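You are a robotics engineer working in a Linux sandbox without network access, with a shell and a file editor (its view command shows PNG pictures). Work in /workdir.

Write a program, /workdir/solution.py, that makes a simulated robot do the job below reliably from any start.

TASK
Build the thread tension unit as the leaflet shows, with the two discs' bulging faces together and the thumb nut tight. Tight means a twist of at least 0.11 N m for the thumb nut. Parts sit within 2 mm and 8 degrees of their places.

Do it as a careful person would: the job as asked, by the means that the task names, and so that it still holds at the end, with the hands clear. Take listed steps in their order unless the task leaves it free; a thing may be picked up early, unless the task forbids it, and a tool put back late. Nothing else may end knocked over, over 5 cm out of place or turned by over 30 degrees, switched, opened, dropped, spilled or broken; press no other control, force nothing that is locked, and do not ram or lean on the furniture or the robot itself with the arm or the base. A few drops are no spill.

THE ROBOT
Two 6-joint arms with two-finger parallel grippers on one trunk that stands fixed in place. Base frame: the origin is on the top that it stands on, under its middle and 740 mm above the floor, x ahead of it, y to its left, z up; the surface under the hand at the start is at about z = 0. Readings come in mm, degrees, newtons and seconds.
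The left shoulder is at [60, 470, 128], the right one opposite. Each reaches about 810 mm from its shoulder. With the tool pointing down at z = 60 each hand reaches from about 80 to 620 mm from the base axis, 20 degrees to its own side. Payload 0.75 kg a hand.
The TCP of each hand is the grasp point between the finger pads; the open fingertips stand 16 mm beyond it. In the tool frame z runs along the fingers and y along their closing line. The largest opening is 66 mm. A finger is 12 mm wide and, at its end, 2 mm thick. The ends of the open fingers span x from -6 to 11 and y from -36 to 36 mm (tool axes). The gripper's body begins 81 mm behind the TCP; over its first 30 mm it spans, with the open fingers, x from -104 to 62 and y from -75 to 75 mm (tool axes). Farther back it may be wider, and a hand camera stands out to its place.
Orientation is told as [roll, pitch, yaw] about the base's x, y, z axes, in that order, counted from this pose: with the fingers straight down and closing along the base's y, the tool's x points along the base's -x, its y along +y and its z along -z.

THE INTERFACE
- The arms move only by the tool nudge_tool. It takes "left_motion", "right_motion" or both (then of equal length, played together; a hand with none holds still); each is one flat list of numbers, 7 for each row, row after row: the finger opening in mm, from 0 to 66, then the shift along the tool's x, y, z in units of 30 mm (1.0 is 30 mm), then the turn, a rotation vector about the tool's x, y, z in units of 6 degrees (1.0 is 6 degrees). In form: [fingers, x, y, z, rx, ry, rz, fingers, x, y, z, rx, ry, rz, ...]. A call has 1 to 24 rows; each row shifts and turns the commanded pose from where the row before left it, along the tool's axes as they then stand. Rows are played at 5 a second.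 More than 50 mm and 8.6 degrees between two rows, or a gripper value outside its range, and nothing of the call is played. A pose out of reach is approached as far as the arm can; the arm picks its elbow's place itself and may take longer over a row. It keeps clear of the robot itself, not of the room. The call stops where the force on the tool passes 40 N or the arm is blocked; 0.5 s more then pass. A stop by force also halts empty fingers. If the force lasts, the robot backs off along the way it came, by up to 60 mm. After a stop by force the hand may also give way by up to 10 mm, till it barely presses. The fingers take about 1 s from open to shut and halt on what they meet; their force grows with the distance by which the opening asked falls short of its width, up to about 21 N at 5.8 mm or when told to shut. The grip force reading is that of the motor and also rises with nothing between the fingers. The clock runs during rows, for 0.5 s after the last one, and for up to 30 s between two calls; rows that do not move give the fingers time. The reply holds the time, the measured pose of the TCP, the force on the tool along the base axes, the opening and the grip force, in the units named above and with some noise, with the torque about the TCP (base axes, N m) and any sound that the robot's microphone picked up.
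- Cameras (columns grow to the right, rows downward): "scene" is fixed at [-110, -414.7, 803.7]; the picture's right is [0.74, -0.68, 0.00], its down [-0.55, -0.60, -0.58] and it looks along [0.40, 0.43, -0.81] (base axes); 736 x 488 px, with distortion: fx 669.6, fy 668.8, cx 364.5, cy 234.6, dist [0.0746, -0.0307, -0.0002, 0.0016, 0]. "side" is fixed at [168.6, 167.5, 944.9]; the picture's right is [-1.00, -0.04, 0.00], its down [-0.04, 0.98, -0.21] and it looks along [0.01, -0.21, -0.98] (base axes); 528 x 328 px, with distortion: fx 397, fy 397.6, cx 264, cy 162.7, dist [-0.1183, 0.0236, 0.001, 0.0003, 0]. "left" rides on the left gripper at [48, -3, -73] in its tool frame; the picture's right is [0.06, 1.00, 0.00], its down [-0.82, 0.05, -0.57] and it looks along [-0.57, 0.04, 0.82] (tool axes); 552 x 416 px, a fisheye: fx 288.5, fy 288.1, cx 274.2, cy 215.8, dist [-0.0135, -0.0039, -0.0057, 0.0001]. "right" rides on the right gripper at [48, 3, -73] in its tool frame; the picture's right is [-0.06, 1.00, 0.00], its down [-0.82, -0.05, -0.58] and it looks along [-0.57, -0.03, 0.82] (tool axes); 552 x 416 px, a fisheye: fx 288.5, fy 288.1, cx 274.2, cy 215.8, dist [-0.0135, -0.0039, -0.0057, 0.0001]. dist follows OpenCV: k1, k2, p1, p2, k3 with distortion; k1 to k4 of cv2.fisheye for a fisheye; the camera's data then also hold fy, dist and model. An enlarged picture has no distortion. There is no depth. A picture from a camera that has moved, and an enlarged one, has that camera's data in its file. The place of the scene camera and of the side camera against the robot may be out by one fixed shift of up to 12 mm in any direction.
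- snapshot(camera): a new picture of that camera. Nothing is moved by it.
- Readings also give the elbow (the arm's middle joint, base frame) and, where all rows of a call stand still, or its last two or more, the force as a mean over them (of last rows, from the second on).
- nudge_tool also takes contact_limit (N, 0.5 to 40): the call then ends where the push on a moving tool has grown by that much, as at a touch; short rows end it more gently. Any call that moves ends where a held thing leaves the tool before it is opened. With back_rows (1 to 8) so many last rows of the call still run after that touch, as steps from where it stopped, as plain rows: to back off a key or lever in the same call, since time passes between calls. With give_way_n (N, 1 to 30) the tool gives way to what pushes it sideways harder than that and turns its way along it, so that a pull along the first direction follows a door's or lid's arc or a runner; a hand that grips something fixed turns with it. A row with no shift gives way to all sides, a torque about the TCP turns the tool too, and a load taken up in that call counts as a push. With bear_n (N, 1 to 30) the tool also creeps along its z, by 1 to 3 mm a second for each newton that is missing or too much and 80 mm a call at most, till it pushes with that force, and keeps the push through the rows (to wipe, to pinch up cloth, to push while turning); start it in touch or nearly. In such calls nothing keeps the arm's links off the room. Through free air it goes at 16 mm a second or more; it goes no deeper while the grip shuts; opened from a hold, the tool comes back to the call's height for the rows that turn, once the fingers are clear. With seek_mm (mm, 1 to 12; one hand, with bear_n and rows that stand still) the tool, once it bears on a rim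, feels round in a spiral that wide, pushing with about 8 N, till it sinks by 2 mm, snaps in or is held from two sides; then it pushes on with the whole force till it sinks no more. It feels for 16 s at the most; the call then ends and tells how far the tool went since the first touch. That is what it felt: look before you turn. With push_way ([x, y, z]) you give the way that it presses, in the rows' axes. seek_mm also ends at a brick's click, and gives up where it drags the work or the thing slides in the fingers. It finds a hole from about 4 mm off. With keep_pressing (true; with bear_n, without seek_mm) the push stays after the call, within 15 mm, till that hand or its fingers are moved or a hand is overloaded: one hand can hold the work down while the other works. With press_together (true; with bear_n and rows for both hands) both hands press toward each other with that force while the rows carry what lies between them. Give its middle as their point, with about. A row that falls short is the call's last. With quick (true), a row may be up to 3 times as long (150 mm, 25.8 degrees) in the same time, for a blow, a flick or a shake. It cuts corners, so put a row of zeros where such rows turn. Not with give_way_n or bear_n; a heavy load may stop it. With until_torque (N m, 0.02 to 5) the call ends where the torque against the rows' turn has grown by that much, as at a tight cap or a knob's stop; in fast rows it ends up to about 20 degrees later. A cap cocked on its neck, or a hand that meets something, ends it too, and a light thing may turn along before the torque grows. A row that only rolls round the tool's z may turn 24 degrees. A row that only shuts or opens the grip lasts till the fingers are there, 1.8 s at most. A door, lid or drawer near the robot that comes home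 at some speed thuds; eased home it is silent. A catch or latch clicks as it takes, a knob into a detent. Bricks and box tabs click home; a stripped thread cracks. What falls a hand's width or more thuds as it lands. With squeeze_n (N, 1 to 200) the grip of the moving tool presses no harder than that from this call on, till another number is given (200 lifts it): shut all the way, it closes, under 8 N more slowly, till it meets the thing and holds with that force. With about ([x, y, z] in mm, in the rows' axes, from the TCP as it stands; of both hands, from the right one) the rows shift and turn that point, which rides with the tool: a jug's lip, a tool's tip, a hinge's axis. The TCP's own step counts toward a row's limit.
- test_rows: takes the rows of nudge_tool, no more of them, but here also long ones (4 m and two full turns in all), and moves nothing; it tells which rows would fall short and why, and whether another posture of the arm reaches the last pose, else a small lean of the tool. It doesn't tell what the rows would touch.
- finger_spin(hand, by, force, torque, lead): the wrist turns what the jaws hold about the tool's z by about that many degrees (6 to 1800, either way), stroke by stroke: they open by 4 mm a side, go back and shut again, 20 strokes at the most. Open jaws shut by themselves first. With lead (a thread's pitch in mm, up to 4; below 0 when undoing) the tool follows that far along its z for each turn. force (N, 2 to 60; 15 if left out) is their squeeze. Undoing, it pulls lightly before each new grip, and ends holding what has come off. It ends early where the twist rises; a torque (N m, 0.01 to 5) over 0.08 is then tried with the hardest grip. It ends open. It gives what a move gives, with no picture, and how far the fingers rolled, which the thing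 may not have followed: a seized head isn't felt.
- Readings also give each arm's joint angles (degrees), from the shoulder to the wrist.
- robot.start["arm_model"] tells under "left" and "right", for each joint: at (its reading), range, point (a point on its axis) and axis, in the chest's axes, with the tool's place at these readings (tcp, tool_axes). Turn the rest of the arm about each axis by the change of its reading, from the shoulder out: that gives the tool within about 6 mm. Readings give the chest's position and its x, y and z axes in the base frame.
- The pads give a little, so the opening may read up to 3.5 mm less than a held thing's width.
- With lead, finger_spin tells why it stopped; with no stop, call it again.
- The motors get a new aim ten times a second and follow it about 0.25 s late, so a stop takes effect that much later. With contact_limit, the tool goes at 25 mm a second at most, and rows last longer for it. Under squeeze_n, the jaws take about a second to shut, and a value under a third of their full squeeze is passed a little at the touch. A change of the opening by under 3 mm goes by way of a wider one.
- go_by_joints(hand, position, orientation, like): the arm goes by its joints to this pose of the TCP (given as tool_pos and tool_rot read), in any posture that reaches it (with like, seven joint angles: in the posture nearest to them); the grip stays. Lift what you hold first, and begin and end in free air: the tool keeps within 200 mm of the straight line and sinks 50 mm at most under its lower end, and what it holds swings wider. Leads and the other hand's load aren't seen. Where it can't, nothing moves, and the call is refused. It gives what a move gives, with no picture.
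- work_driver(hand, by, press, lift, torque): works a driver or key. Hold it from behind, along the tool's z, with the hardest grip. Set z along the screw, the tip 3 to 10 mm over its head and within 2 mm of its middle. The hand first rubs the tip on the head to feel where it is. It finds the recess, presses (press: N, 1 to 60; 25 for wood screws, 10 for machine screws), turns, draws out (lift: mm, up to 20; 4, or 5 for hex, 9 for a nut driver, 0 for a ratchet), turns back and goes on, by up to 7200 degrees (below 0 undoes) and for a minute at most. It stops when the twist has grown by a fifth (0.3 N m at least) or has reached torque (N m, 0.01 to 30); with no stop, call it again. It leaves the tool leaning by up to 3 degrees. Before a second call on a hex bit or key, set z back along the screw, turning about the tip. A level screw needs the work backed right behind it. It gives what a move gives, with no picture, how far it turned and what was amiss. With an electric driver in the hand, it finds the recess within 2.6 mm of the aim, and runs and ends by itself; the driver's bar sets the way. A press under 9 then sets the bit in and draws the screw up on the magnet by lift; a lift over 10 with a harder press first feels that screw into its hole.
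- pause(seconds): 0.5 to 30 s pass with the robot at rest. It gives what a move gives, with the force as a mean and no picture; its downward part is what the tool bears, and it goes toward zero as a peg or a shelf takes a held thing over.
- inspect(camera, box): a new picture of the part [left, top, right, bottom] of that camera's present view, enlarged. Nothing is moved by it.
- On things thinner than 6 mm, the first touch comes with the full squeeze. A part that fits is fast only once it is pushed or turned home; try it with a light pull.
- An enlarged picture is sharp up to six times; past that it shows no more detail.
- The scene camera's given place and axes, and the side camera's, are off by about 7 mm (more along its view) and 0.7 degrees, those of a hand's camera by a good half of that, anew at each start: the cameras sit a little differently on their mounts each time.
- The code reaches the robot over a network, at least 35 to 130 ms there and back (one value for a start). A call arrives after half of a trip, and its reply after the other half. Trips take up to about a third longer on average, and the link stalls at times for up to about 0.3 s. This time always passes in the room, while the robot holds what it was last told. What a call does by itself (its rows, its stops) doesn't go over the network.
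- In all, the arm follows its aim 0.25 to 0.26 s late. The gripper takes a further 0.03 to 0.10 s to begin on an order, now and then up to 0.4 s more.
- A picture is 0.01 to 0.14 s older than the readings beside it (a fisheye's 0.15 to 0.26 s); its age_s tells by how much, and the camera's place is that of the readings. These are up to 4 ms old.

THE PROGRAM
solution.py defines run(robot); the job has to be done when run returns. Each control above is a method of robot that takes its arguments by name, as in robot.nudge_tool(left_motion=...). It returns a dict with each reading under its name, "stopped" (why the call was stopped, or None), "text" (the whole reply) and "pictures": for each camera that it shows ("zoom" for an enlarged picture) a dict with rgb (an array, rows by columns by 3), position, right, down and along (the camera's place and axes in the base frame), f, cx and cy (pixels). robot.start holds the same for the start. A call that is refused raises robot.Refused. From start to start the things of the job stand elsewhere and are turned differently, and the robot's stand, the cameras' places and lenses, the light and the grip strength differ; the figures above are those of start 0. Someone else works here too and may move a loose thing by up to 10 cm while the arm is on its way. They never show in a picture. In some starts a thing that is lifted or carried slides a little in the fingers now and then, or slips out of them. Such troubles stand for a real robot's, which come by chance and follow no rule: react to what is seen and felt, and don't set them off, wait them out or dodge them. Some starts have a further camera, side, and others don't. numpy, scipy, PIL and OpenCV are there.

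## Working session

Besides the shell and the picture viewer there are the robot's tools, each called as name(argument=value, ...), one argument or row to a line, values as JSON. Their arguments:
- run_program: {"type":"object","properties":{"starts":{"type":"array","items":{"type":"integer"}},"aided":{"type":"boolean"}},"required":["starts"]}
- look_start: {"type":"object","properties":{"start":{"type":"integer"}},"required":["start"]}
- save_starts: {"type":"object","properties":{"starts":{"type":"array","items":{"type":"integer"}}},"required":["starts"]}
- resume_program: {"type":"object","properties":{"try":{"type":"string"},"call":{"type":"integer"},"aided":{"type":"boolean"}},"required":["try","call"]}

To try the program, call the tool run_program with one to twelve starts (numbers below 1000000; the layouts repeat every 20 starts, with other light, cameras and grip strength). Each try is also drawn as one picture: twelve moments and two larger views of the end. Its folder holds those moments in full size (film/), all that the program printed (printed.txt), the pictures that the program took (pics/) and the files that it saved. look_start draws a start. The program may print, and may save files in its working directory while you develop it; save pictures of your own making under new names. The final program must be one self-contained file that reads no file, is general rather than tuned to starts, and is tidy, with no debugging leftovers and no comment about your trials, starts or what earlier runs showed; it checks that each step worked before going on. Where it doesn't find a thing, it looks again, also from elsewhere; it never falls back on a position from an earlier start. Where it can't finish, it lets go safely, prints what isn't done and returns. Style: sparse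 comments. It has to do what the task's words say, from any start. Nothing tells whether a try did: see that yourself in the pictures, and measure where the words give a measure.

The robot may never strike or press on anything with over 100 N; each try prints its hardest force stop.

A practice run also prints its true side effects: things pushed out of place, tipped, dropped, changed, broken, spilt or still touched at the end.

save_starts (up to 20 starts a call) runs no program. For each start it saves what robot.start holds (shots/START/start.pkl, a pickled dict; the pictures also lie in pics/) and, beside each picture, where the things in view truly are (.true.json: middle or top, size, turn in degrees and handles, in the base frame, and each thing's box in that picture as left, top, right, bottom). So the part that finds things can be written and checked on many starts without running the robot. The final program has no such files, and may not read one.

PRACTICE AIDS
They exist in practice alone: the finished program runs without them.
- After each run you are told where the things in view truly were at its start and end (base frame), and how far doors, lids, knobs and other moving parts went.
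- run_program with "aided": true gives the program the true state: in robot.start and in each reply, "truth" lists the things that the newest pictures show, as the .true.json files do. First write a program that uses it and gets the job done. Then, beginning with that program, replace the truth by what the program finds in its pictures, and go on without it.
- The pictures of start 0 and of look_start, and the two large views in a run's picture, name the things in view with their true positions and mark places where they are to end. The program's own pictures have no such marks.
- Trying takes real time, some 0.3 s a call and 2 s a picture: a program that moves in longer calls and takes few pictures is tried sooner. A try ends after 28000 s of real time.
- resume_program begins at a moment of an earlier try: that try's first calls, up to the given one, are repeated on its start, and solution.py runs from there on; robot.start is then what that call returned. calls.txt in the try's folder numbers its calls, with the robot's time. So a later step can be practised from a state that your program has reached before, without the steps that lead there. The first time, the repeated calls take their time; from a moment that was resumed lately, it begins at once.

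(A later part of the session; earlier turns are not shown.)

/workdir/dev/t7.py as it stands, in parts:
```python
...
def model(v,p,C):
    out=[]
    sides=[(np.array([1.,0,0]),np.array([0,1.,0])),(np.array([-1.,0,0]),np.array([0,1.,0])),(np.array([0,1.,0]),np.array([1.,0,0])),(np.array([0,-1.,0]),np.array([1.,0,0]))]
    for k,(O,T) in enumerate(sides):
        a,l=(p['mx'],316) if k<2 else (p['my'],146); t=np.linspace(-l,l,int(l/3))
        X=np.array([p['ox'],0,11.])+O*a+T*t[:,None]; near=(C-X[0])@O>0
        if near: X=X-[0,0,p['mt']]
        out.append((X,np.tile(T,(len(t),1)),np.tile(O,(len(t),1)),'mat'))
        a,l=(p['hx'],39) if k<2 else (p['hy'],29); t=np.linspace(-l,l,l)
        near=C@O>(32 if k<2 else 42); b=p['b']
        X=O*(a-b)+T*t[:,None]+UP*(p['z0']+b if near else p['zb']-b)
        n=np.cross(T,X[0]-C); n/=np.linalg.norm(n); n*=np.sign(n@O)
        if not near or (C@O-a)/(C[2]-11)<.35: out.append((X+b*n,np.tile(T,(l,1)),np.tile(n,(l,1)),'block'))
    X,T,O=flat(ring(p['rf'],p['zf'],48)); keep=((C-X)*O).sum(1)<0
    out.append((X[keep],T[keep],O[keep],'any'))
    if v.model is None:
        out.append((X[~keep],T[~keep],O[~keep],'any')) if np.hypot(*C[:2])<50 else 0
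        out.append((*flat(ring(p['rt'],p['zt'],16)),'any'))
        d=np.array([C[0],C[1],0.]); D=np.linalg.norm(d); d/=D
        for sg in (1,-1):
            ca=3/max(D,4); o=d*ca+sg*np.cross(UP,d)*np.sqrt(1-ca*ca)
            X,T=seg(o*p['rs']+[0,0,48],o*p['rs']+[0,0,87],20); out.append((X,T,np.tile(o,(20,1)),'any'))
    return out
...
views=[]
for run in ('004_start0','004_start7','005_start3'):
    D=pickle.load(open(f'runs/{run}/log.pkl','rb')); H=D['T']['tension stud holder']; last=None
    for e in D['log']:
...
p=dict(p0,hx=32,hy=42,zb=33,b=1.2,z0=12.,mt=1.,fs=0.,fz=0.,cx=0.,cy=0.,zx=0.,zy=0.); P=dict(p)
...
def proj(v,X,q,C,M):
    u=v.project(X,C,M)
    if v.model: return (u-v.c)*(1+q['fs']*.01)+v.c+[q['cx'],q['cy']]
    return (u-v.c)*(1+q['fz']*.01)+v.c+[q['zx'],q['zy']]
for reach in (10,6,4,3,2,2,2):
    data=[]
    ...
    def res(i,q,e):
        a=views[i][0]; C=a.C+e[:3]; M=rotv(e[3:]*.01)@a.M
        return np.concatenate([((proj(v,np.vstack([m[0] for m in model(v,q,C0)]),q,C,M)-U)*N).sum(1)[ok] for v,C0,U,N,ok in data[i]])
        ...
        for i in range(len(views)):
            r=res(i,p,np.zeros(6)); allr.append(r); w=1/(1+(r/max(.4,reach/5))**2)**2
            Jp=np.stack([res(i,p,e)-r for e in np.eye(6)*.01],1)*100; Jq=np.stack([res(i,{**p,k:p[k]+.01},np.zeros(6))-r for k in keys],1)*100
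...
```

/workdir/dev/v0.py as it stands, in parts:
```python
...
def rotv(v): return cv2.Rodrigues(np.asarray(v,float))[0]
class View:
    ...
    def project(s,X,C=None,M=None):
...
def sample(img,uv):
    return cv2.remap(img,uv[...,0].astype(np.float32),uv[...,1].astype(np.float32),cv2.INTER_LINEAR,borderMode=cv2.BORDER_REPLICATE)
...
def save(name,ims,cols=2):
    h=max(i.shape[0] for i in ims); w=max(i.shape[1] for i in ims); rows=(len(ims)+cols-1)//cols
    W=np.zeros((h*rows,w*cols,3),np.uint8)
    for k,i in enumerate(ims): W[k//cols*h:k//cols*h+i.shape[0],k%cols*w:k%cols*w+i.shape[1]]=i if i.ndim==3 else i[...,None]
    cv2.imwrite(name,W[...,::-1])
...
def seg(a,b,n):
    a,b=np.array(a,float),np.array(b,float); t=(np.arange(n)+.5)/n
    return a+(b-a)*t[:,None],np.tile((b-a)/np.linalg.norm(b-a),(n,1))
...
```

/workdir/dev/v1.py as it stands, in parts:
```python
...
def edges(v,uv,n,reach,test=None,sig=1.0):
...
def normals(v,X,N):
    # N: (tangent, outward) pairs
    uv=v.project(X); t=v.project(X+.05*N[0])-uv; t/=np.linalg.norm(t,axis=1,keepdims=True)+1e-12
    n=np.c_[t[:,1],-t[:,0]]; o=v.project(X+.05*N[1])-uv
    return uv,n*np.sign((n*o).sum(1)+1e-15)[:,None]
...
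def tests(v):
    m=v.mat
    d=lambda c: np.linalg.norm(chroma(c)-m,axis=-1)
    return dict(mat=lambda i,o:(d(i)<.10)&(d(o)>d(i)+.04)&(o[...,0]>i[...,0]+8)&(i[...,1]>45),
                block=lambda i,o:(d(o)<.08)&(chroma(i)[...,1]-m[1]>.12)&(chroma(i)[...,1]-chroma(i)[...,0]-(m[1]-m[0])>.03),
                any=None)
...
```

View /workdir/v/a.png

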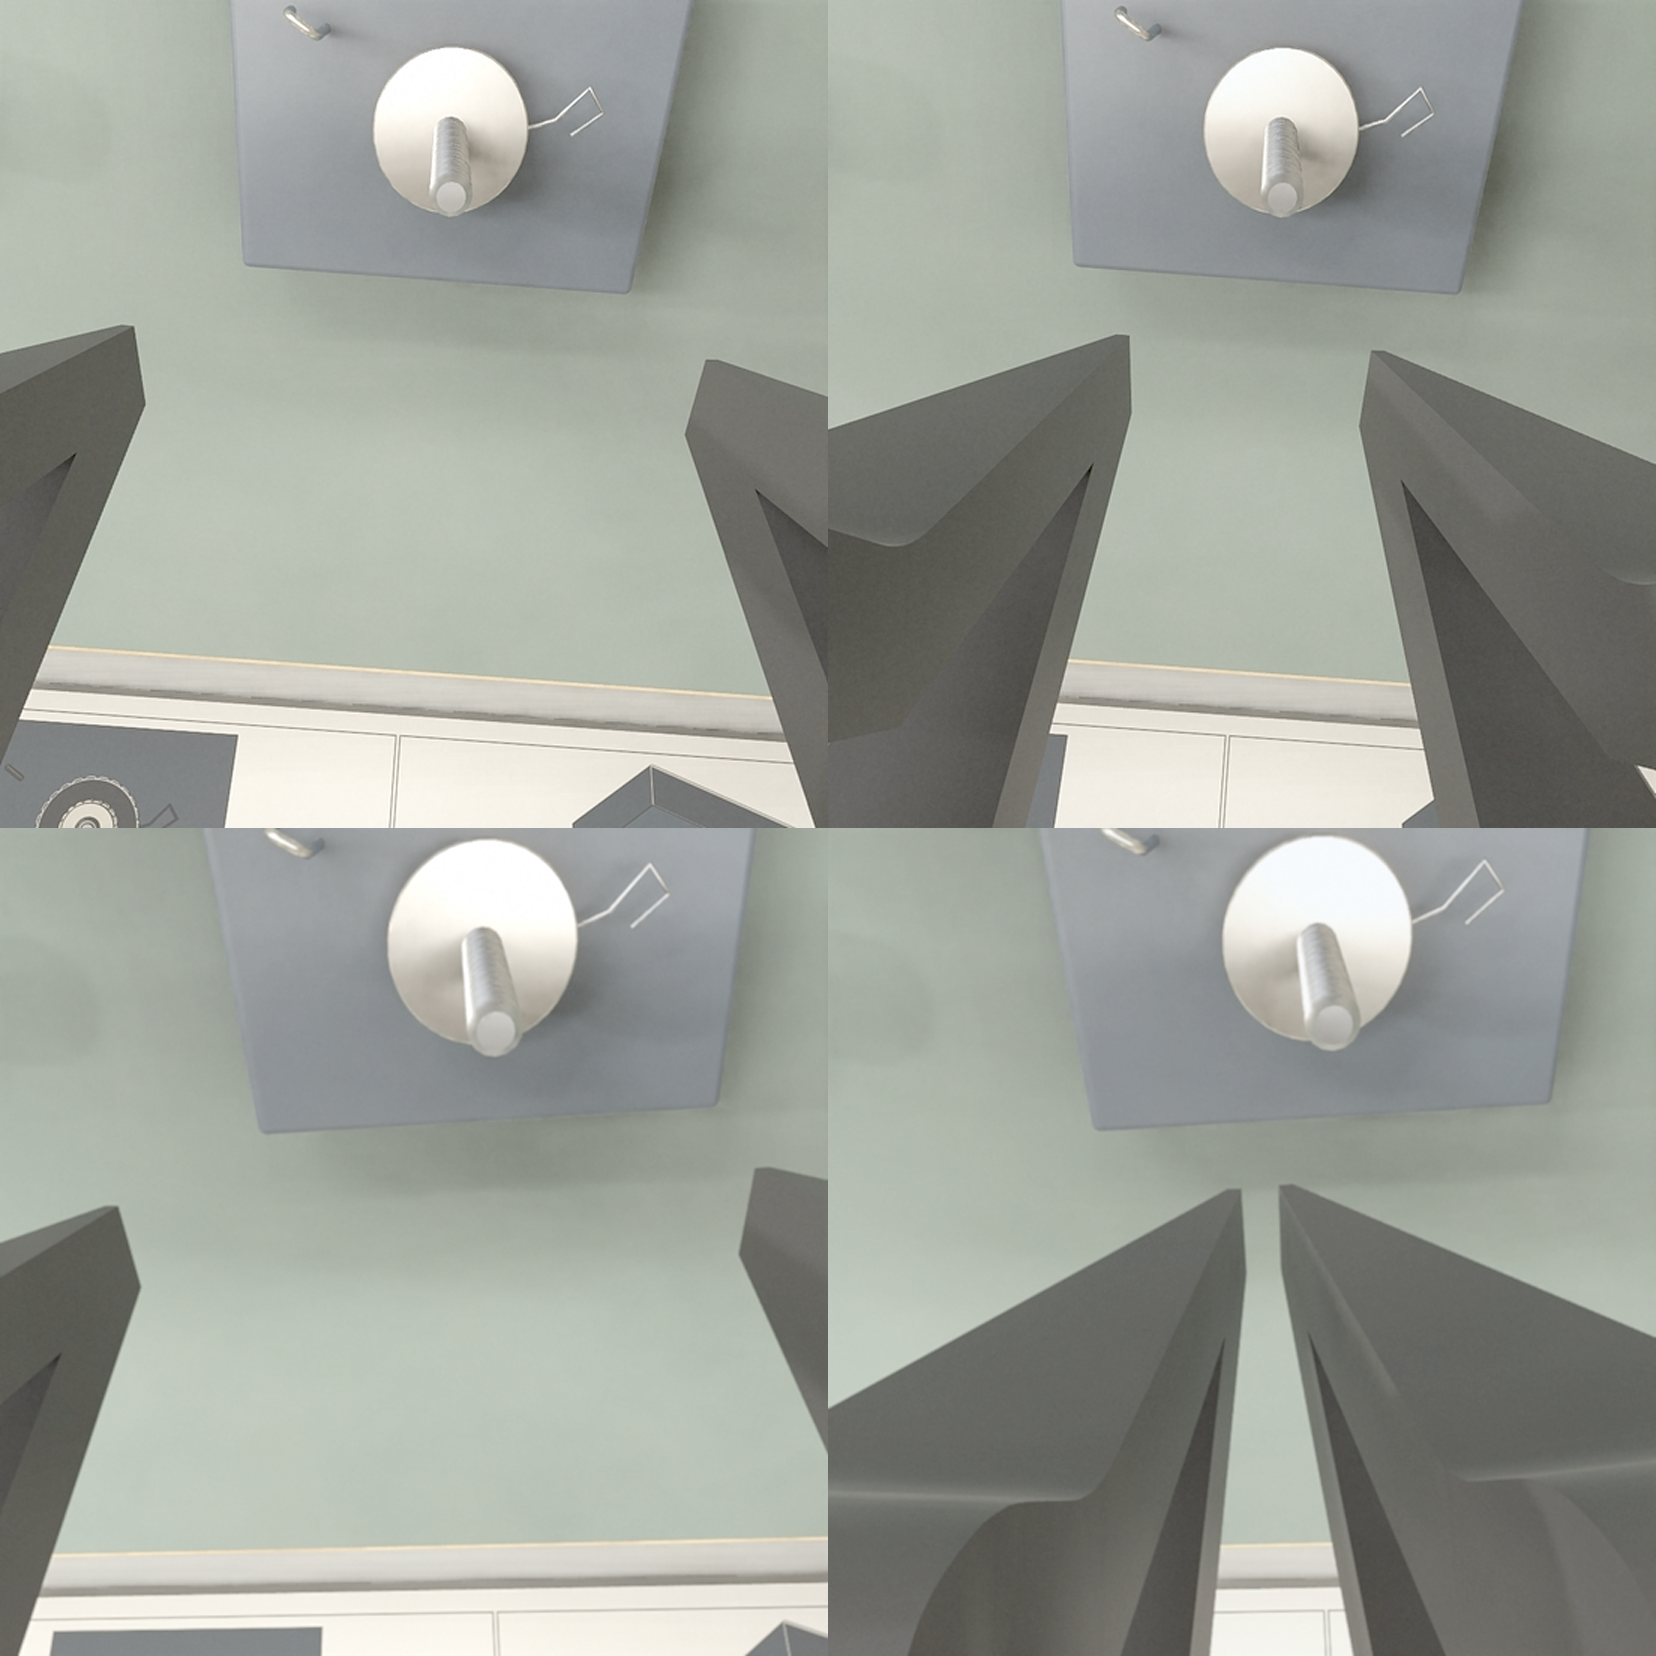

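```bash
cd /workdir; python3 - <<'EOF'
s=open('dev/t7.py').read()
s=s.replace("if not near or (C@O-a)/(C[2]-11)<.35: out.append((X+b*n,","if not near or (C@O-(32 if k<2 else 42))/(C[2]-11)<.35: out.append((X+b*n+[p['bx'],p['by'],0]+O*p['gb']*near,")
s=s.replace("keep=((C-X)*O).sum(1)<0","keep=((C-O*14)*O).sum(1)<0")
s=s.replace("fs=0.,","fs=0.,bx=0.,by=0.,gb=0.,")
s+='''
ims=[]
for i in (1,5,8,13,15,18):
    v,C0,U,N,ok=data[i][1]; a=views[i][0]; X=np.vstack([m[0] for m in model(v,p,C0)]); u=proj(v,X,p,a.C,a.M); r=((u-U)*N).sum(1)
    im=v.rgb.copy()
    for uu,n,rr in zip(u[ok],N[ok],r[ok]): cv2.line(im,tuple(uu.round().astype(int).tolist()),tuple((uu-n*rr*20).round().astype(int).tolist()),(255,0,255),1)
    ims.append(im)
save('v/a.png',ims,3)
'''
open('dev/t7.py','w').write(s)
EOF
python3 dev/t7.py hx,hy,zb,b,z0,mt,rf,zf,rs,rt,mx,my,bx,by,gb,ox,fs,fz,zx,zy,cx,cy; python3 dev/t7.py hx,hy,zb,b,z0,mt,rf,zf,rs,rt,zt,mx,my,bx,by,gb,ox
```

```text
20 {'hx': 31.78, 'hy': 41.67, 'zb': 33.7, 'b': 1.67, 'z0': 12.76, 'mt': 1.0, 'rf': 14.07, 'zf': 45.98, 'rs': 2.99, 'rt': 2.05, 'mx': 146.64, 'my': 318.18, 'bx': -0.68, 'by': -0.21, 'gb': -0.25, 'ox': 24.83, 'fs': 0.11, 'fz': 0.09, 'zx': 0.37, 'zy': 0.15, 'cx': -0.13, 'cy': -0.57} 0.18828716989719457 [0.03 0.04 0.08 0.11 0.24 0.3  0.01 0.05 0.01 0.01 0.08 0.19 0.01 0.01 0.02 0.04 0.03 0.04 0.1  0.11 0.06 0.06]
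[0.13, 0.18, 0.16, 0.18, 0.18, 0.18, 0.2, 0.24, 0.17, 0.22, 0.2, 0.23, 0.25, 0.13, 0.1, 0.19, 0.12, 0.2, 0.25, 0.2]
20 {'hx': 32.45, 'hy': 41.84, 'zb': 32.96, 'b': 1.55, 'z0': 12.59, 'mt': 1.0, 'rf': 14.08, 'zf': 45.66, 'rs': 2.99, 'rt': 2.02, 'zt': 90.47, 'mx': 146.86, 'my': 318.22, 'bx': -0.06, 'by': -0.09, 'gb': -0.25, 'ox': 24.81} 0.2318142265818267 [0.03 0.04 0.1  0.12 0.24 0.3  0.01 0.07 0.01 0.01 0.08 0.12 0.26 0.01 0.01 0.02 0.04]
[0.26, 0.18, 0.19, 0.26, 0.32, 0.18, 0.3, 0.34, 0.25, 0.24, 0.21, 0.28, 0.24, 0.16, 0.15, 0.16, 0.2, 0.35, 0.28, 0.24]
```

View /workdir/v/a.png

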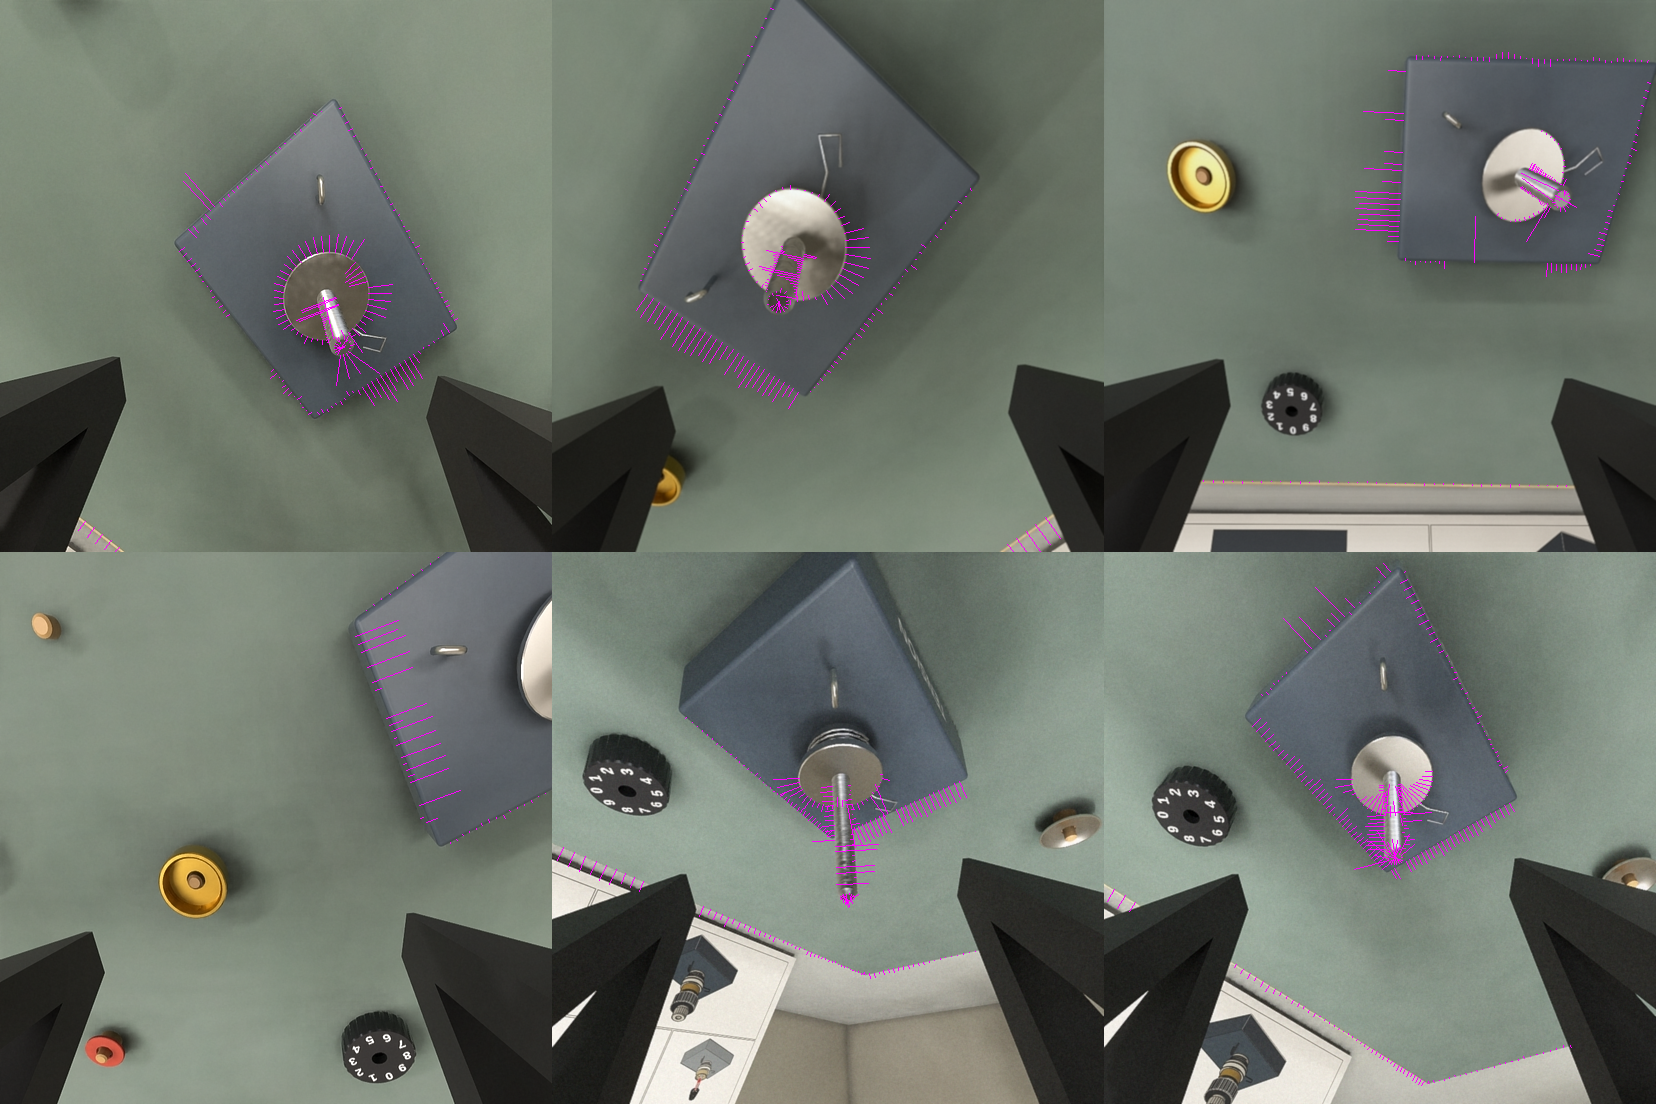

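```bash
cd /workdir; cat >> dev/v1.py <<'EOF'
def block_edges(v,uv,n,reach):
    s=np.arange(-reach-6,reach+6.01,.5); t=np.c_[-n[:,1],n[:,0]]
    P=uv[:,None]+n[:,None]*s[None,:,None]
    lin=(v.img/255)**2.2
    prof=sum(sample(lin,P+k*t[:,None]) for k in (-3,-2,-1,0,1,2,3))/7
    h,wd=v.img.shape[:2]; inside=(uv[:,0]>3)&(uv[:,1]>3)&(uv[:,0]<wd-4)&(uv[:,1]<h-4)
    ci,co=prof[:,:6].mean(1),prof[:,-6:].mean(1)
    ok=inside&tests(v)['block'](255*ci**(1/2.2),255*co**(1/2.2))
    if ok.sum()<3: return np.zeros(len(uv)),ok&False
    b=np.median(ci[ok]/np.linalg.norm(ci[ok],axis=1,keepdims=True),0); b/=np.linalg.norm(b); m=np.median(co[ok],0); w=m-b*(b@m)
    sig=prof@w; G=gaussian_filter1d(sig,2.4,axis=1,order=1)
    k=G[:,12:-12].argmax(1)+12; i=np.arange(len(uv)); a,b,c=G[i,k-1],G[i,k],G[i,k+1]
    return s[k]+.25*(a-c)/np.minimum(a-2*b+c,-1e-12),ok&(b>=a)&(b>=c)
def measure(v,parts,reach):
    tt=tests(v); res=[]
    for X,T,O,kind in parts:
        if len(X)==0: res.append((np.zeros((0,2)),np.zeros((0,2)),np.zeros(0,bool))); continue
        uv,n=normals(v,X,(T,O))
        off,ok=block_edges(v,uv,n,reach) if kind=='block' and reach<11 else edges(v,uv,n,reach,tt[kind])[:2]
        res.append((uv+n*off[:,None],n,ok))
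    return res
EOF
python3 - <<'EOF'
s=open('/workdir/dev/t7.py').read()
s=s.replace("for reach in (10,6,4,3,2,2,2):","for reach in (10,10,8,8,6,6,4,4,3,3):").replace("w=1/(1+(r/max(.4,reach/5))**2)**2","w=1/(1+(r/max(.4,reach/5))**2)").replace("if not near or (C@O-(32 if k<2 else 42))/(C[2]-11)<.35:","if v.model is None and (not near or (C@O-(32 if k<2 else 42))/(C[2]-11)<.35):").replace("X[keep],T[keep],O[keep],'any'))","X[keep],T[keep],O[keep],'any')) if v.model is None else 0")
open('/workdir/dev/t7.py','w').write(s)
EOF
python3 dev/t7.py hx,hy,zb,b,z0,rf,zf,rs,rt,mx,my,bx,by,gb,ox,fs,fz,zx,zy,cx,cy; python3 dev/t7.py zb,b,z0,rf,zf,rs,rt,zt,mx,my,gb
```

```text
20 {'hx': 32.44, 'hy': 42.53, 'zb': 32.54, 'b': 1.94, 'z0': 19.4, 'rf': 14.12, 'zf': 45.15, 'rs': 3.0, 'rt': 2.05, 'mx': 146.65, 'my': 318.05, 'bx': -0.15, 'by': -0.03, 'gb': -0.12, 'ox': 24.71, 'fs': 0.17, 'fz': 0.25, 'zx': -0.61, 'zy': -0.23, 'cx': -0.48, 'cy': -0.71} 0.15189324951106897 [0.03 0.04 0.08 0.11 0.18 0.01 0.04 0.   0.01 0.08 0.18 0.01 0.01 0.01 0.05 0.03 0.04 0.1  0.12 0.06 0.07]
[0.12, 0.12, 0.13, 0.15, 0.15, 0.13, 0.23, 0.18, 0.1, 0.15, 0.13, 0.17, 0.29, 0.17, 0.07, 0.12, 0.15, 0.37, 0.17, 0.17]
20 {'zb': 33.11, 'b': 1.32, 'z0': 19.09, 'rf': 13.95, 'zf': 45.99, 'rs': 2.97, 'rt': 2.04, 'zt': 90.3, 'mx': 145.92, 'my': 316.28, 'gb': -0.19} 0.17607387082949072 [0.08 0.09 0.18 0.01 0.06 0.   0.01 0.06 0.05 0.1  0.01]
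[0.18, 0.15, 0.14, 0.2, 0.15, 0.14, 0.23, 0.14, 0.13, 0.17, 0.16, 0.24, 0.26, 0.09, 0.07, 0.18, 0.22, 0.49, 0.2, 0.25]
```

View /workdir/v/a.png

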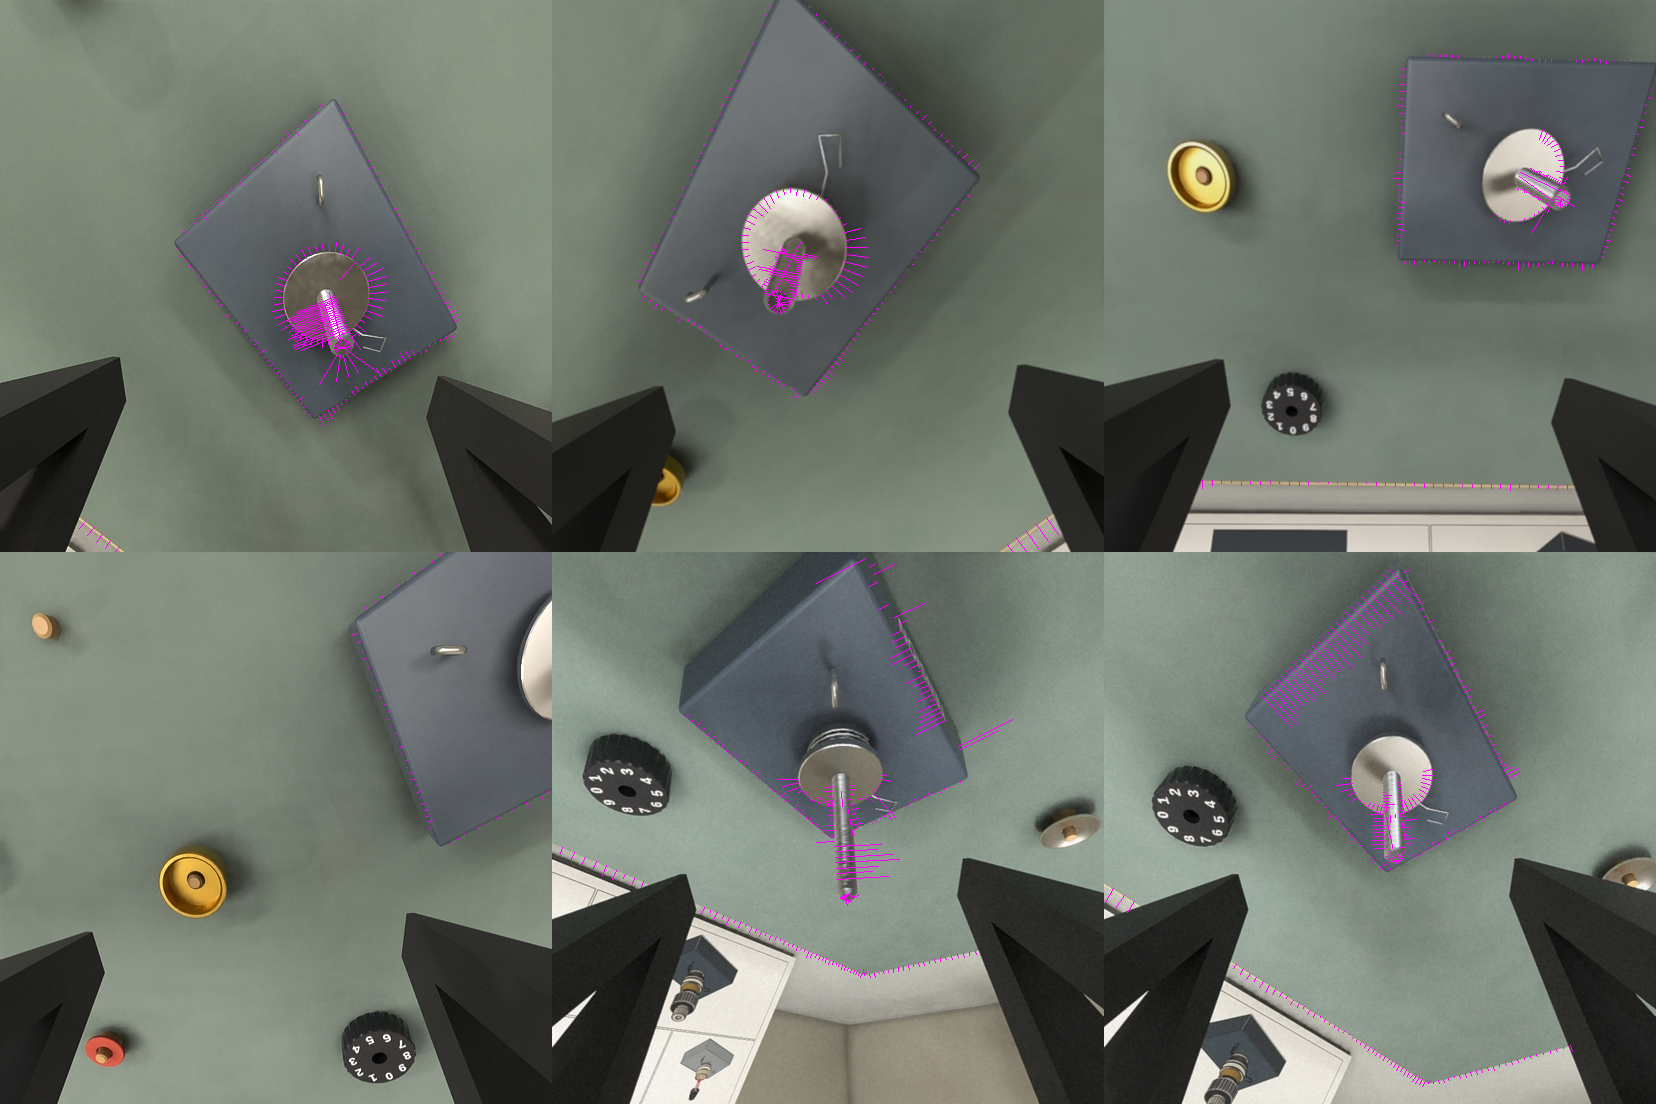

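```bash
cd /workdir
cat > dev/t9.py <<'EOF'
import sys,pickle; sys.path.insert(0,'dev')
from v1 import *
from scipy.optimize import least_squares
sets=[]
for run in ('004_start0','004_start7'):
    D=pickle.load(open(f'runs/{run}/log.pkl','rb'))
    for side in ('left','right'):
        S=[]
        for e in D['log']:
            if e['tag']=='fingers' and e['side']==side:
                v=View(e['pic']); v.C=e['R'].T@(v.C-e['p']); v.M=e['R'].T@v.M; v.g=e['op']; v.mat=np.zeros(2); S.append(v)
        sets.append(S)
def model(q,g):
    w,th,x2,y2,x3,y3,gap=q; out=[]
    for s in (1,-1):
        f=lambda x,y,z: np.array([x,s*(g/2+y+gap),z])
        for a,b,o,n in ((f(w,0,16),f(-w,0,16),[0,-s,0],10),(f(-w,0,16),f(-w+x2,y2,-4),[0,-s,0],20),(f(w,th,16),f(w+x3,y3,-4),[0,s*.5,1],20)):
            X,T=seg(a+(b-a)*.06,b-(b-a)*.06,n); out.append((X,T,np.tile(o,(n,1))))
    return [np.vstack(a) for a in zip(*out)]
test=lambda i,o:(o.sum(-1)>1.5*i.sum(-1))&(i.max(-1)<90)
q=np.array([5,1.5,-3,0,3,10,0.]); E=np.zeros((4,6))
for reach in (40,30,20,10,6,3,2):
    data=[]
    for S,e in zip(sets,E):
        for v in S:
            u=copy.copy(v); u.C=v.C+e[:3]; u.M=rotv(e[3:]*.01)@v.M
            X,T,O=model(q,v.g); uv,n=normals(u,X,(T,O)); off,ok,_=edges(u,uv,n,reach,test); data.append((uv+n*off[:,None],n,ok))
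    def res(x):
        q=x[:7]; E=x[7:].reshape(4,6); out=[]; k=0
        for S,e in zip(sets,E):
            for v in S:
                U,N,ok=data[k]; k+=1; out.append(((v.project(model(q,v.g)[0],v.C+e[:3],rotv(e[3:]*.01)@v.M)-U)*N).sum(1)[ok])
        return np.concatenate(out+[E[:,3:].ravel()*.7,E[:,:3].ravel()*.01,(q-[5,1.5,-3,0,3,10,0])*.01])
    s=least_squares(res,np.r_[q,E.ravel()],loss='soft_l1',f_scale=.5); q=s.x[:7]; E=s.x[7:].reshape(4,6)
print(q,np.median(np.abs(s.fun))); print(E); print([S[0].C+e[:3] for S,e in zip(sets,E)])
EOF
python3 dev/t9.py
```

```text
[ 4.83  2.72 -7.43  2.08  3.92 11.54 -0.07] 0.3709911253855256
[[-4.01  0.89 -2.24  1.62  0.29  0.71]
 [-7.45  0.48  8.57  1.76  0.73  1.28]
 [-5.56 -1.96  4.25  0.69  0.23  0.72]
 [-1.75  5.35 -1.85  1.01 -0.08  0.69]]
[array([ 44.17,  -1.86, -75.52]), array([ 41.26,   2.31, -65.1 ]), array([ 41.46,  -4.57, -69.07]), array([ 45.19,   9.43, -75.62])]
```

```bash
cd /workdir; cat >> dev/t9.py <<'EOF'
ims=[]
for k in (0,2,9,12):
    S,e=sets[k//5],E[k//5]; v=S[k%5]; U,N,ok=data[k]; u=v.project(model(q,v.g)[0],v.C+e[:3],rotv(e[3:]*.01)@v.M); r=((u-U)*N).sum(1)
    im=v.rgb.copy()
    for uu,n,rr in zip(u[ok],N[ok],r[ok]): cv2.line(im,tuple(uu.round().astype(int).tolist()),tuple((uu-n*rr*20).round().astype(int).tolist()),(255,0,255),1)
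    ims.append(im[150:480])
save('v/a.png',ims,2)
EOF
python3 dev/t9.py > /dev/null
```

```text
(no output)
```

View /workdir/v/a.png

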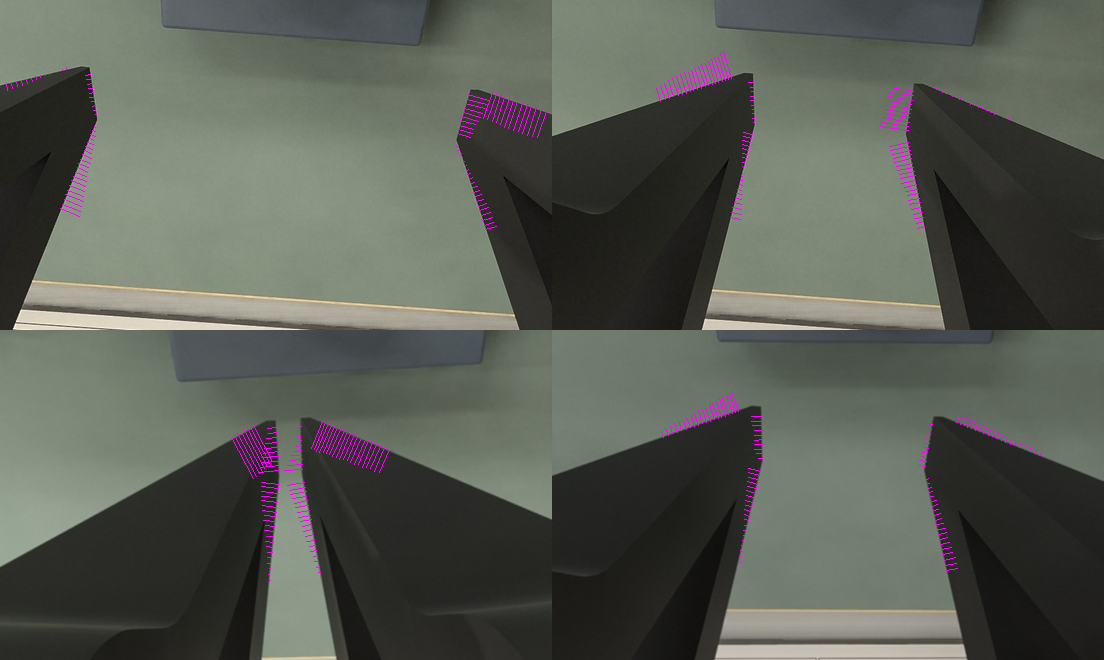

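```bash
cd /workdir; python3 - <<'EOF'
s=open('dev/t9.py').read()
s=s[:s.index('def model')]+'''
def model(q,g):
    w,th,x2,y2,x3,y3,gap,dz,dy=q; out=[]
    for s in (1,-1):
        f=lambda x,y,z: np.array([x,s*(g/2+y+gap),z])
        A,B=f(w,dy,16+dz),f(-w,-dy,16-dz)
        for a,b,o,n in ((A,B,[0,-s,0],10),(B,f(-w+x2,y2,-4),[0,-s,0],20),(A+[0,s*.4,0],A+[0,s*1.2,0],[.5,0,1],4)):
            X,T=seg(a+(b-a)*.06,b-(b-a)*.06,n); out.append((X,T,np.tile(o,(n,1))))
    return [np.vstack(a) for a in zip(*out)]
test=lambda i,o:(o.sum(-1)>1.5*i.sum(-1))&(i.max(-1)<90)
q0=np.array([4.8,1.5,-7.4,0,3,10,0.,0,0]); q=q0.copy(); E=np.array([[-4.01,0.89,-2.24,1.62,0.29,0.71],[-7.45,0.48,8.57,1.76,0.73,1.28],[-5.56,-1.96,4.25,0.69,0.23,0.72],[-1.75,5.35,-1.85,1.01,-0.08,0.69]])
for reach in (10,8,6,3,2):
    data=[]
    for S,e in zip(sets,E):
        for v in S:
            u=copy.copy(v); u.C=v.C+e[:3]; u.M=rotv(e[3:]*.01)@v.M
            X,T,O=model(q,v.g); uv,n=normals(u,X,(T,O)); off,ok,_=edges(u,uv,n,reach,test); data.append((uv+n*off[:,None],n,ok))
    def res(x):
        q=x[:9]; E=x[9:].reshape(4,6); out=[]; k=0
        for S,e in zip(sets,E):
            for v in S:
                U,N,ok=data[k]; k+=1; out.append(((v.project(model(q,v.g)[0],v.C+e[:3],rotv(e[3:]*.01)@v.M)-U)*N).sum(1)[ok])
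        return np.concatenate(out+[E[:,3:].ravel()*.7,E[:,:3].ravel()*.01,(q-q0)*.01])
    s=least_squares(res,np.r_[q,E.ravel()],loss='soft_l1',f_scale=.5); q=s.x[:9]; E=s.x[9:].reshape(4,6)
print(q,np.median(np.abs(s.fun))); print(E); print([S[0].C+e[:3] for S,e in zip(sets,E)])
'''
open('dev/t9b.py','w').write(s)
EOF
python3 dev/t9b.py
```

```text
[ 5.01  1.5  -7.57  2.1   3.   10.   -0.06  0.07  0.03] 0.3583482350866801
[[-3.49  1.11 -1.87  1.62 -0.61  1.14]
 [-7.92  0.63  8.39  1.9   1.05  1.37]
 [-5.65 -1.88  4.1   0.68  0.11  0.92]
 [-2.14  5.59 -1.88  1.16  0.04  0.91]]
[array([ 44.68,  -1.65, -75.14]), array([ 40.79,   2.46, -65.29]), array([ 41.37,  -4.49, -69.21]), array([ 44.81,   9.67, -75.65])]
```

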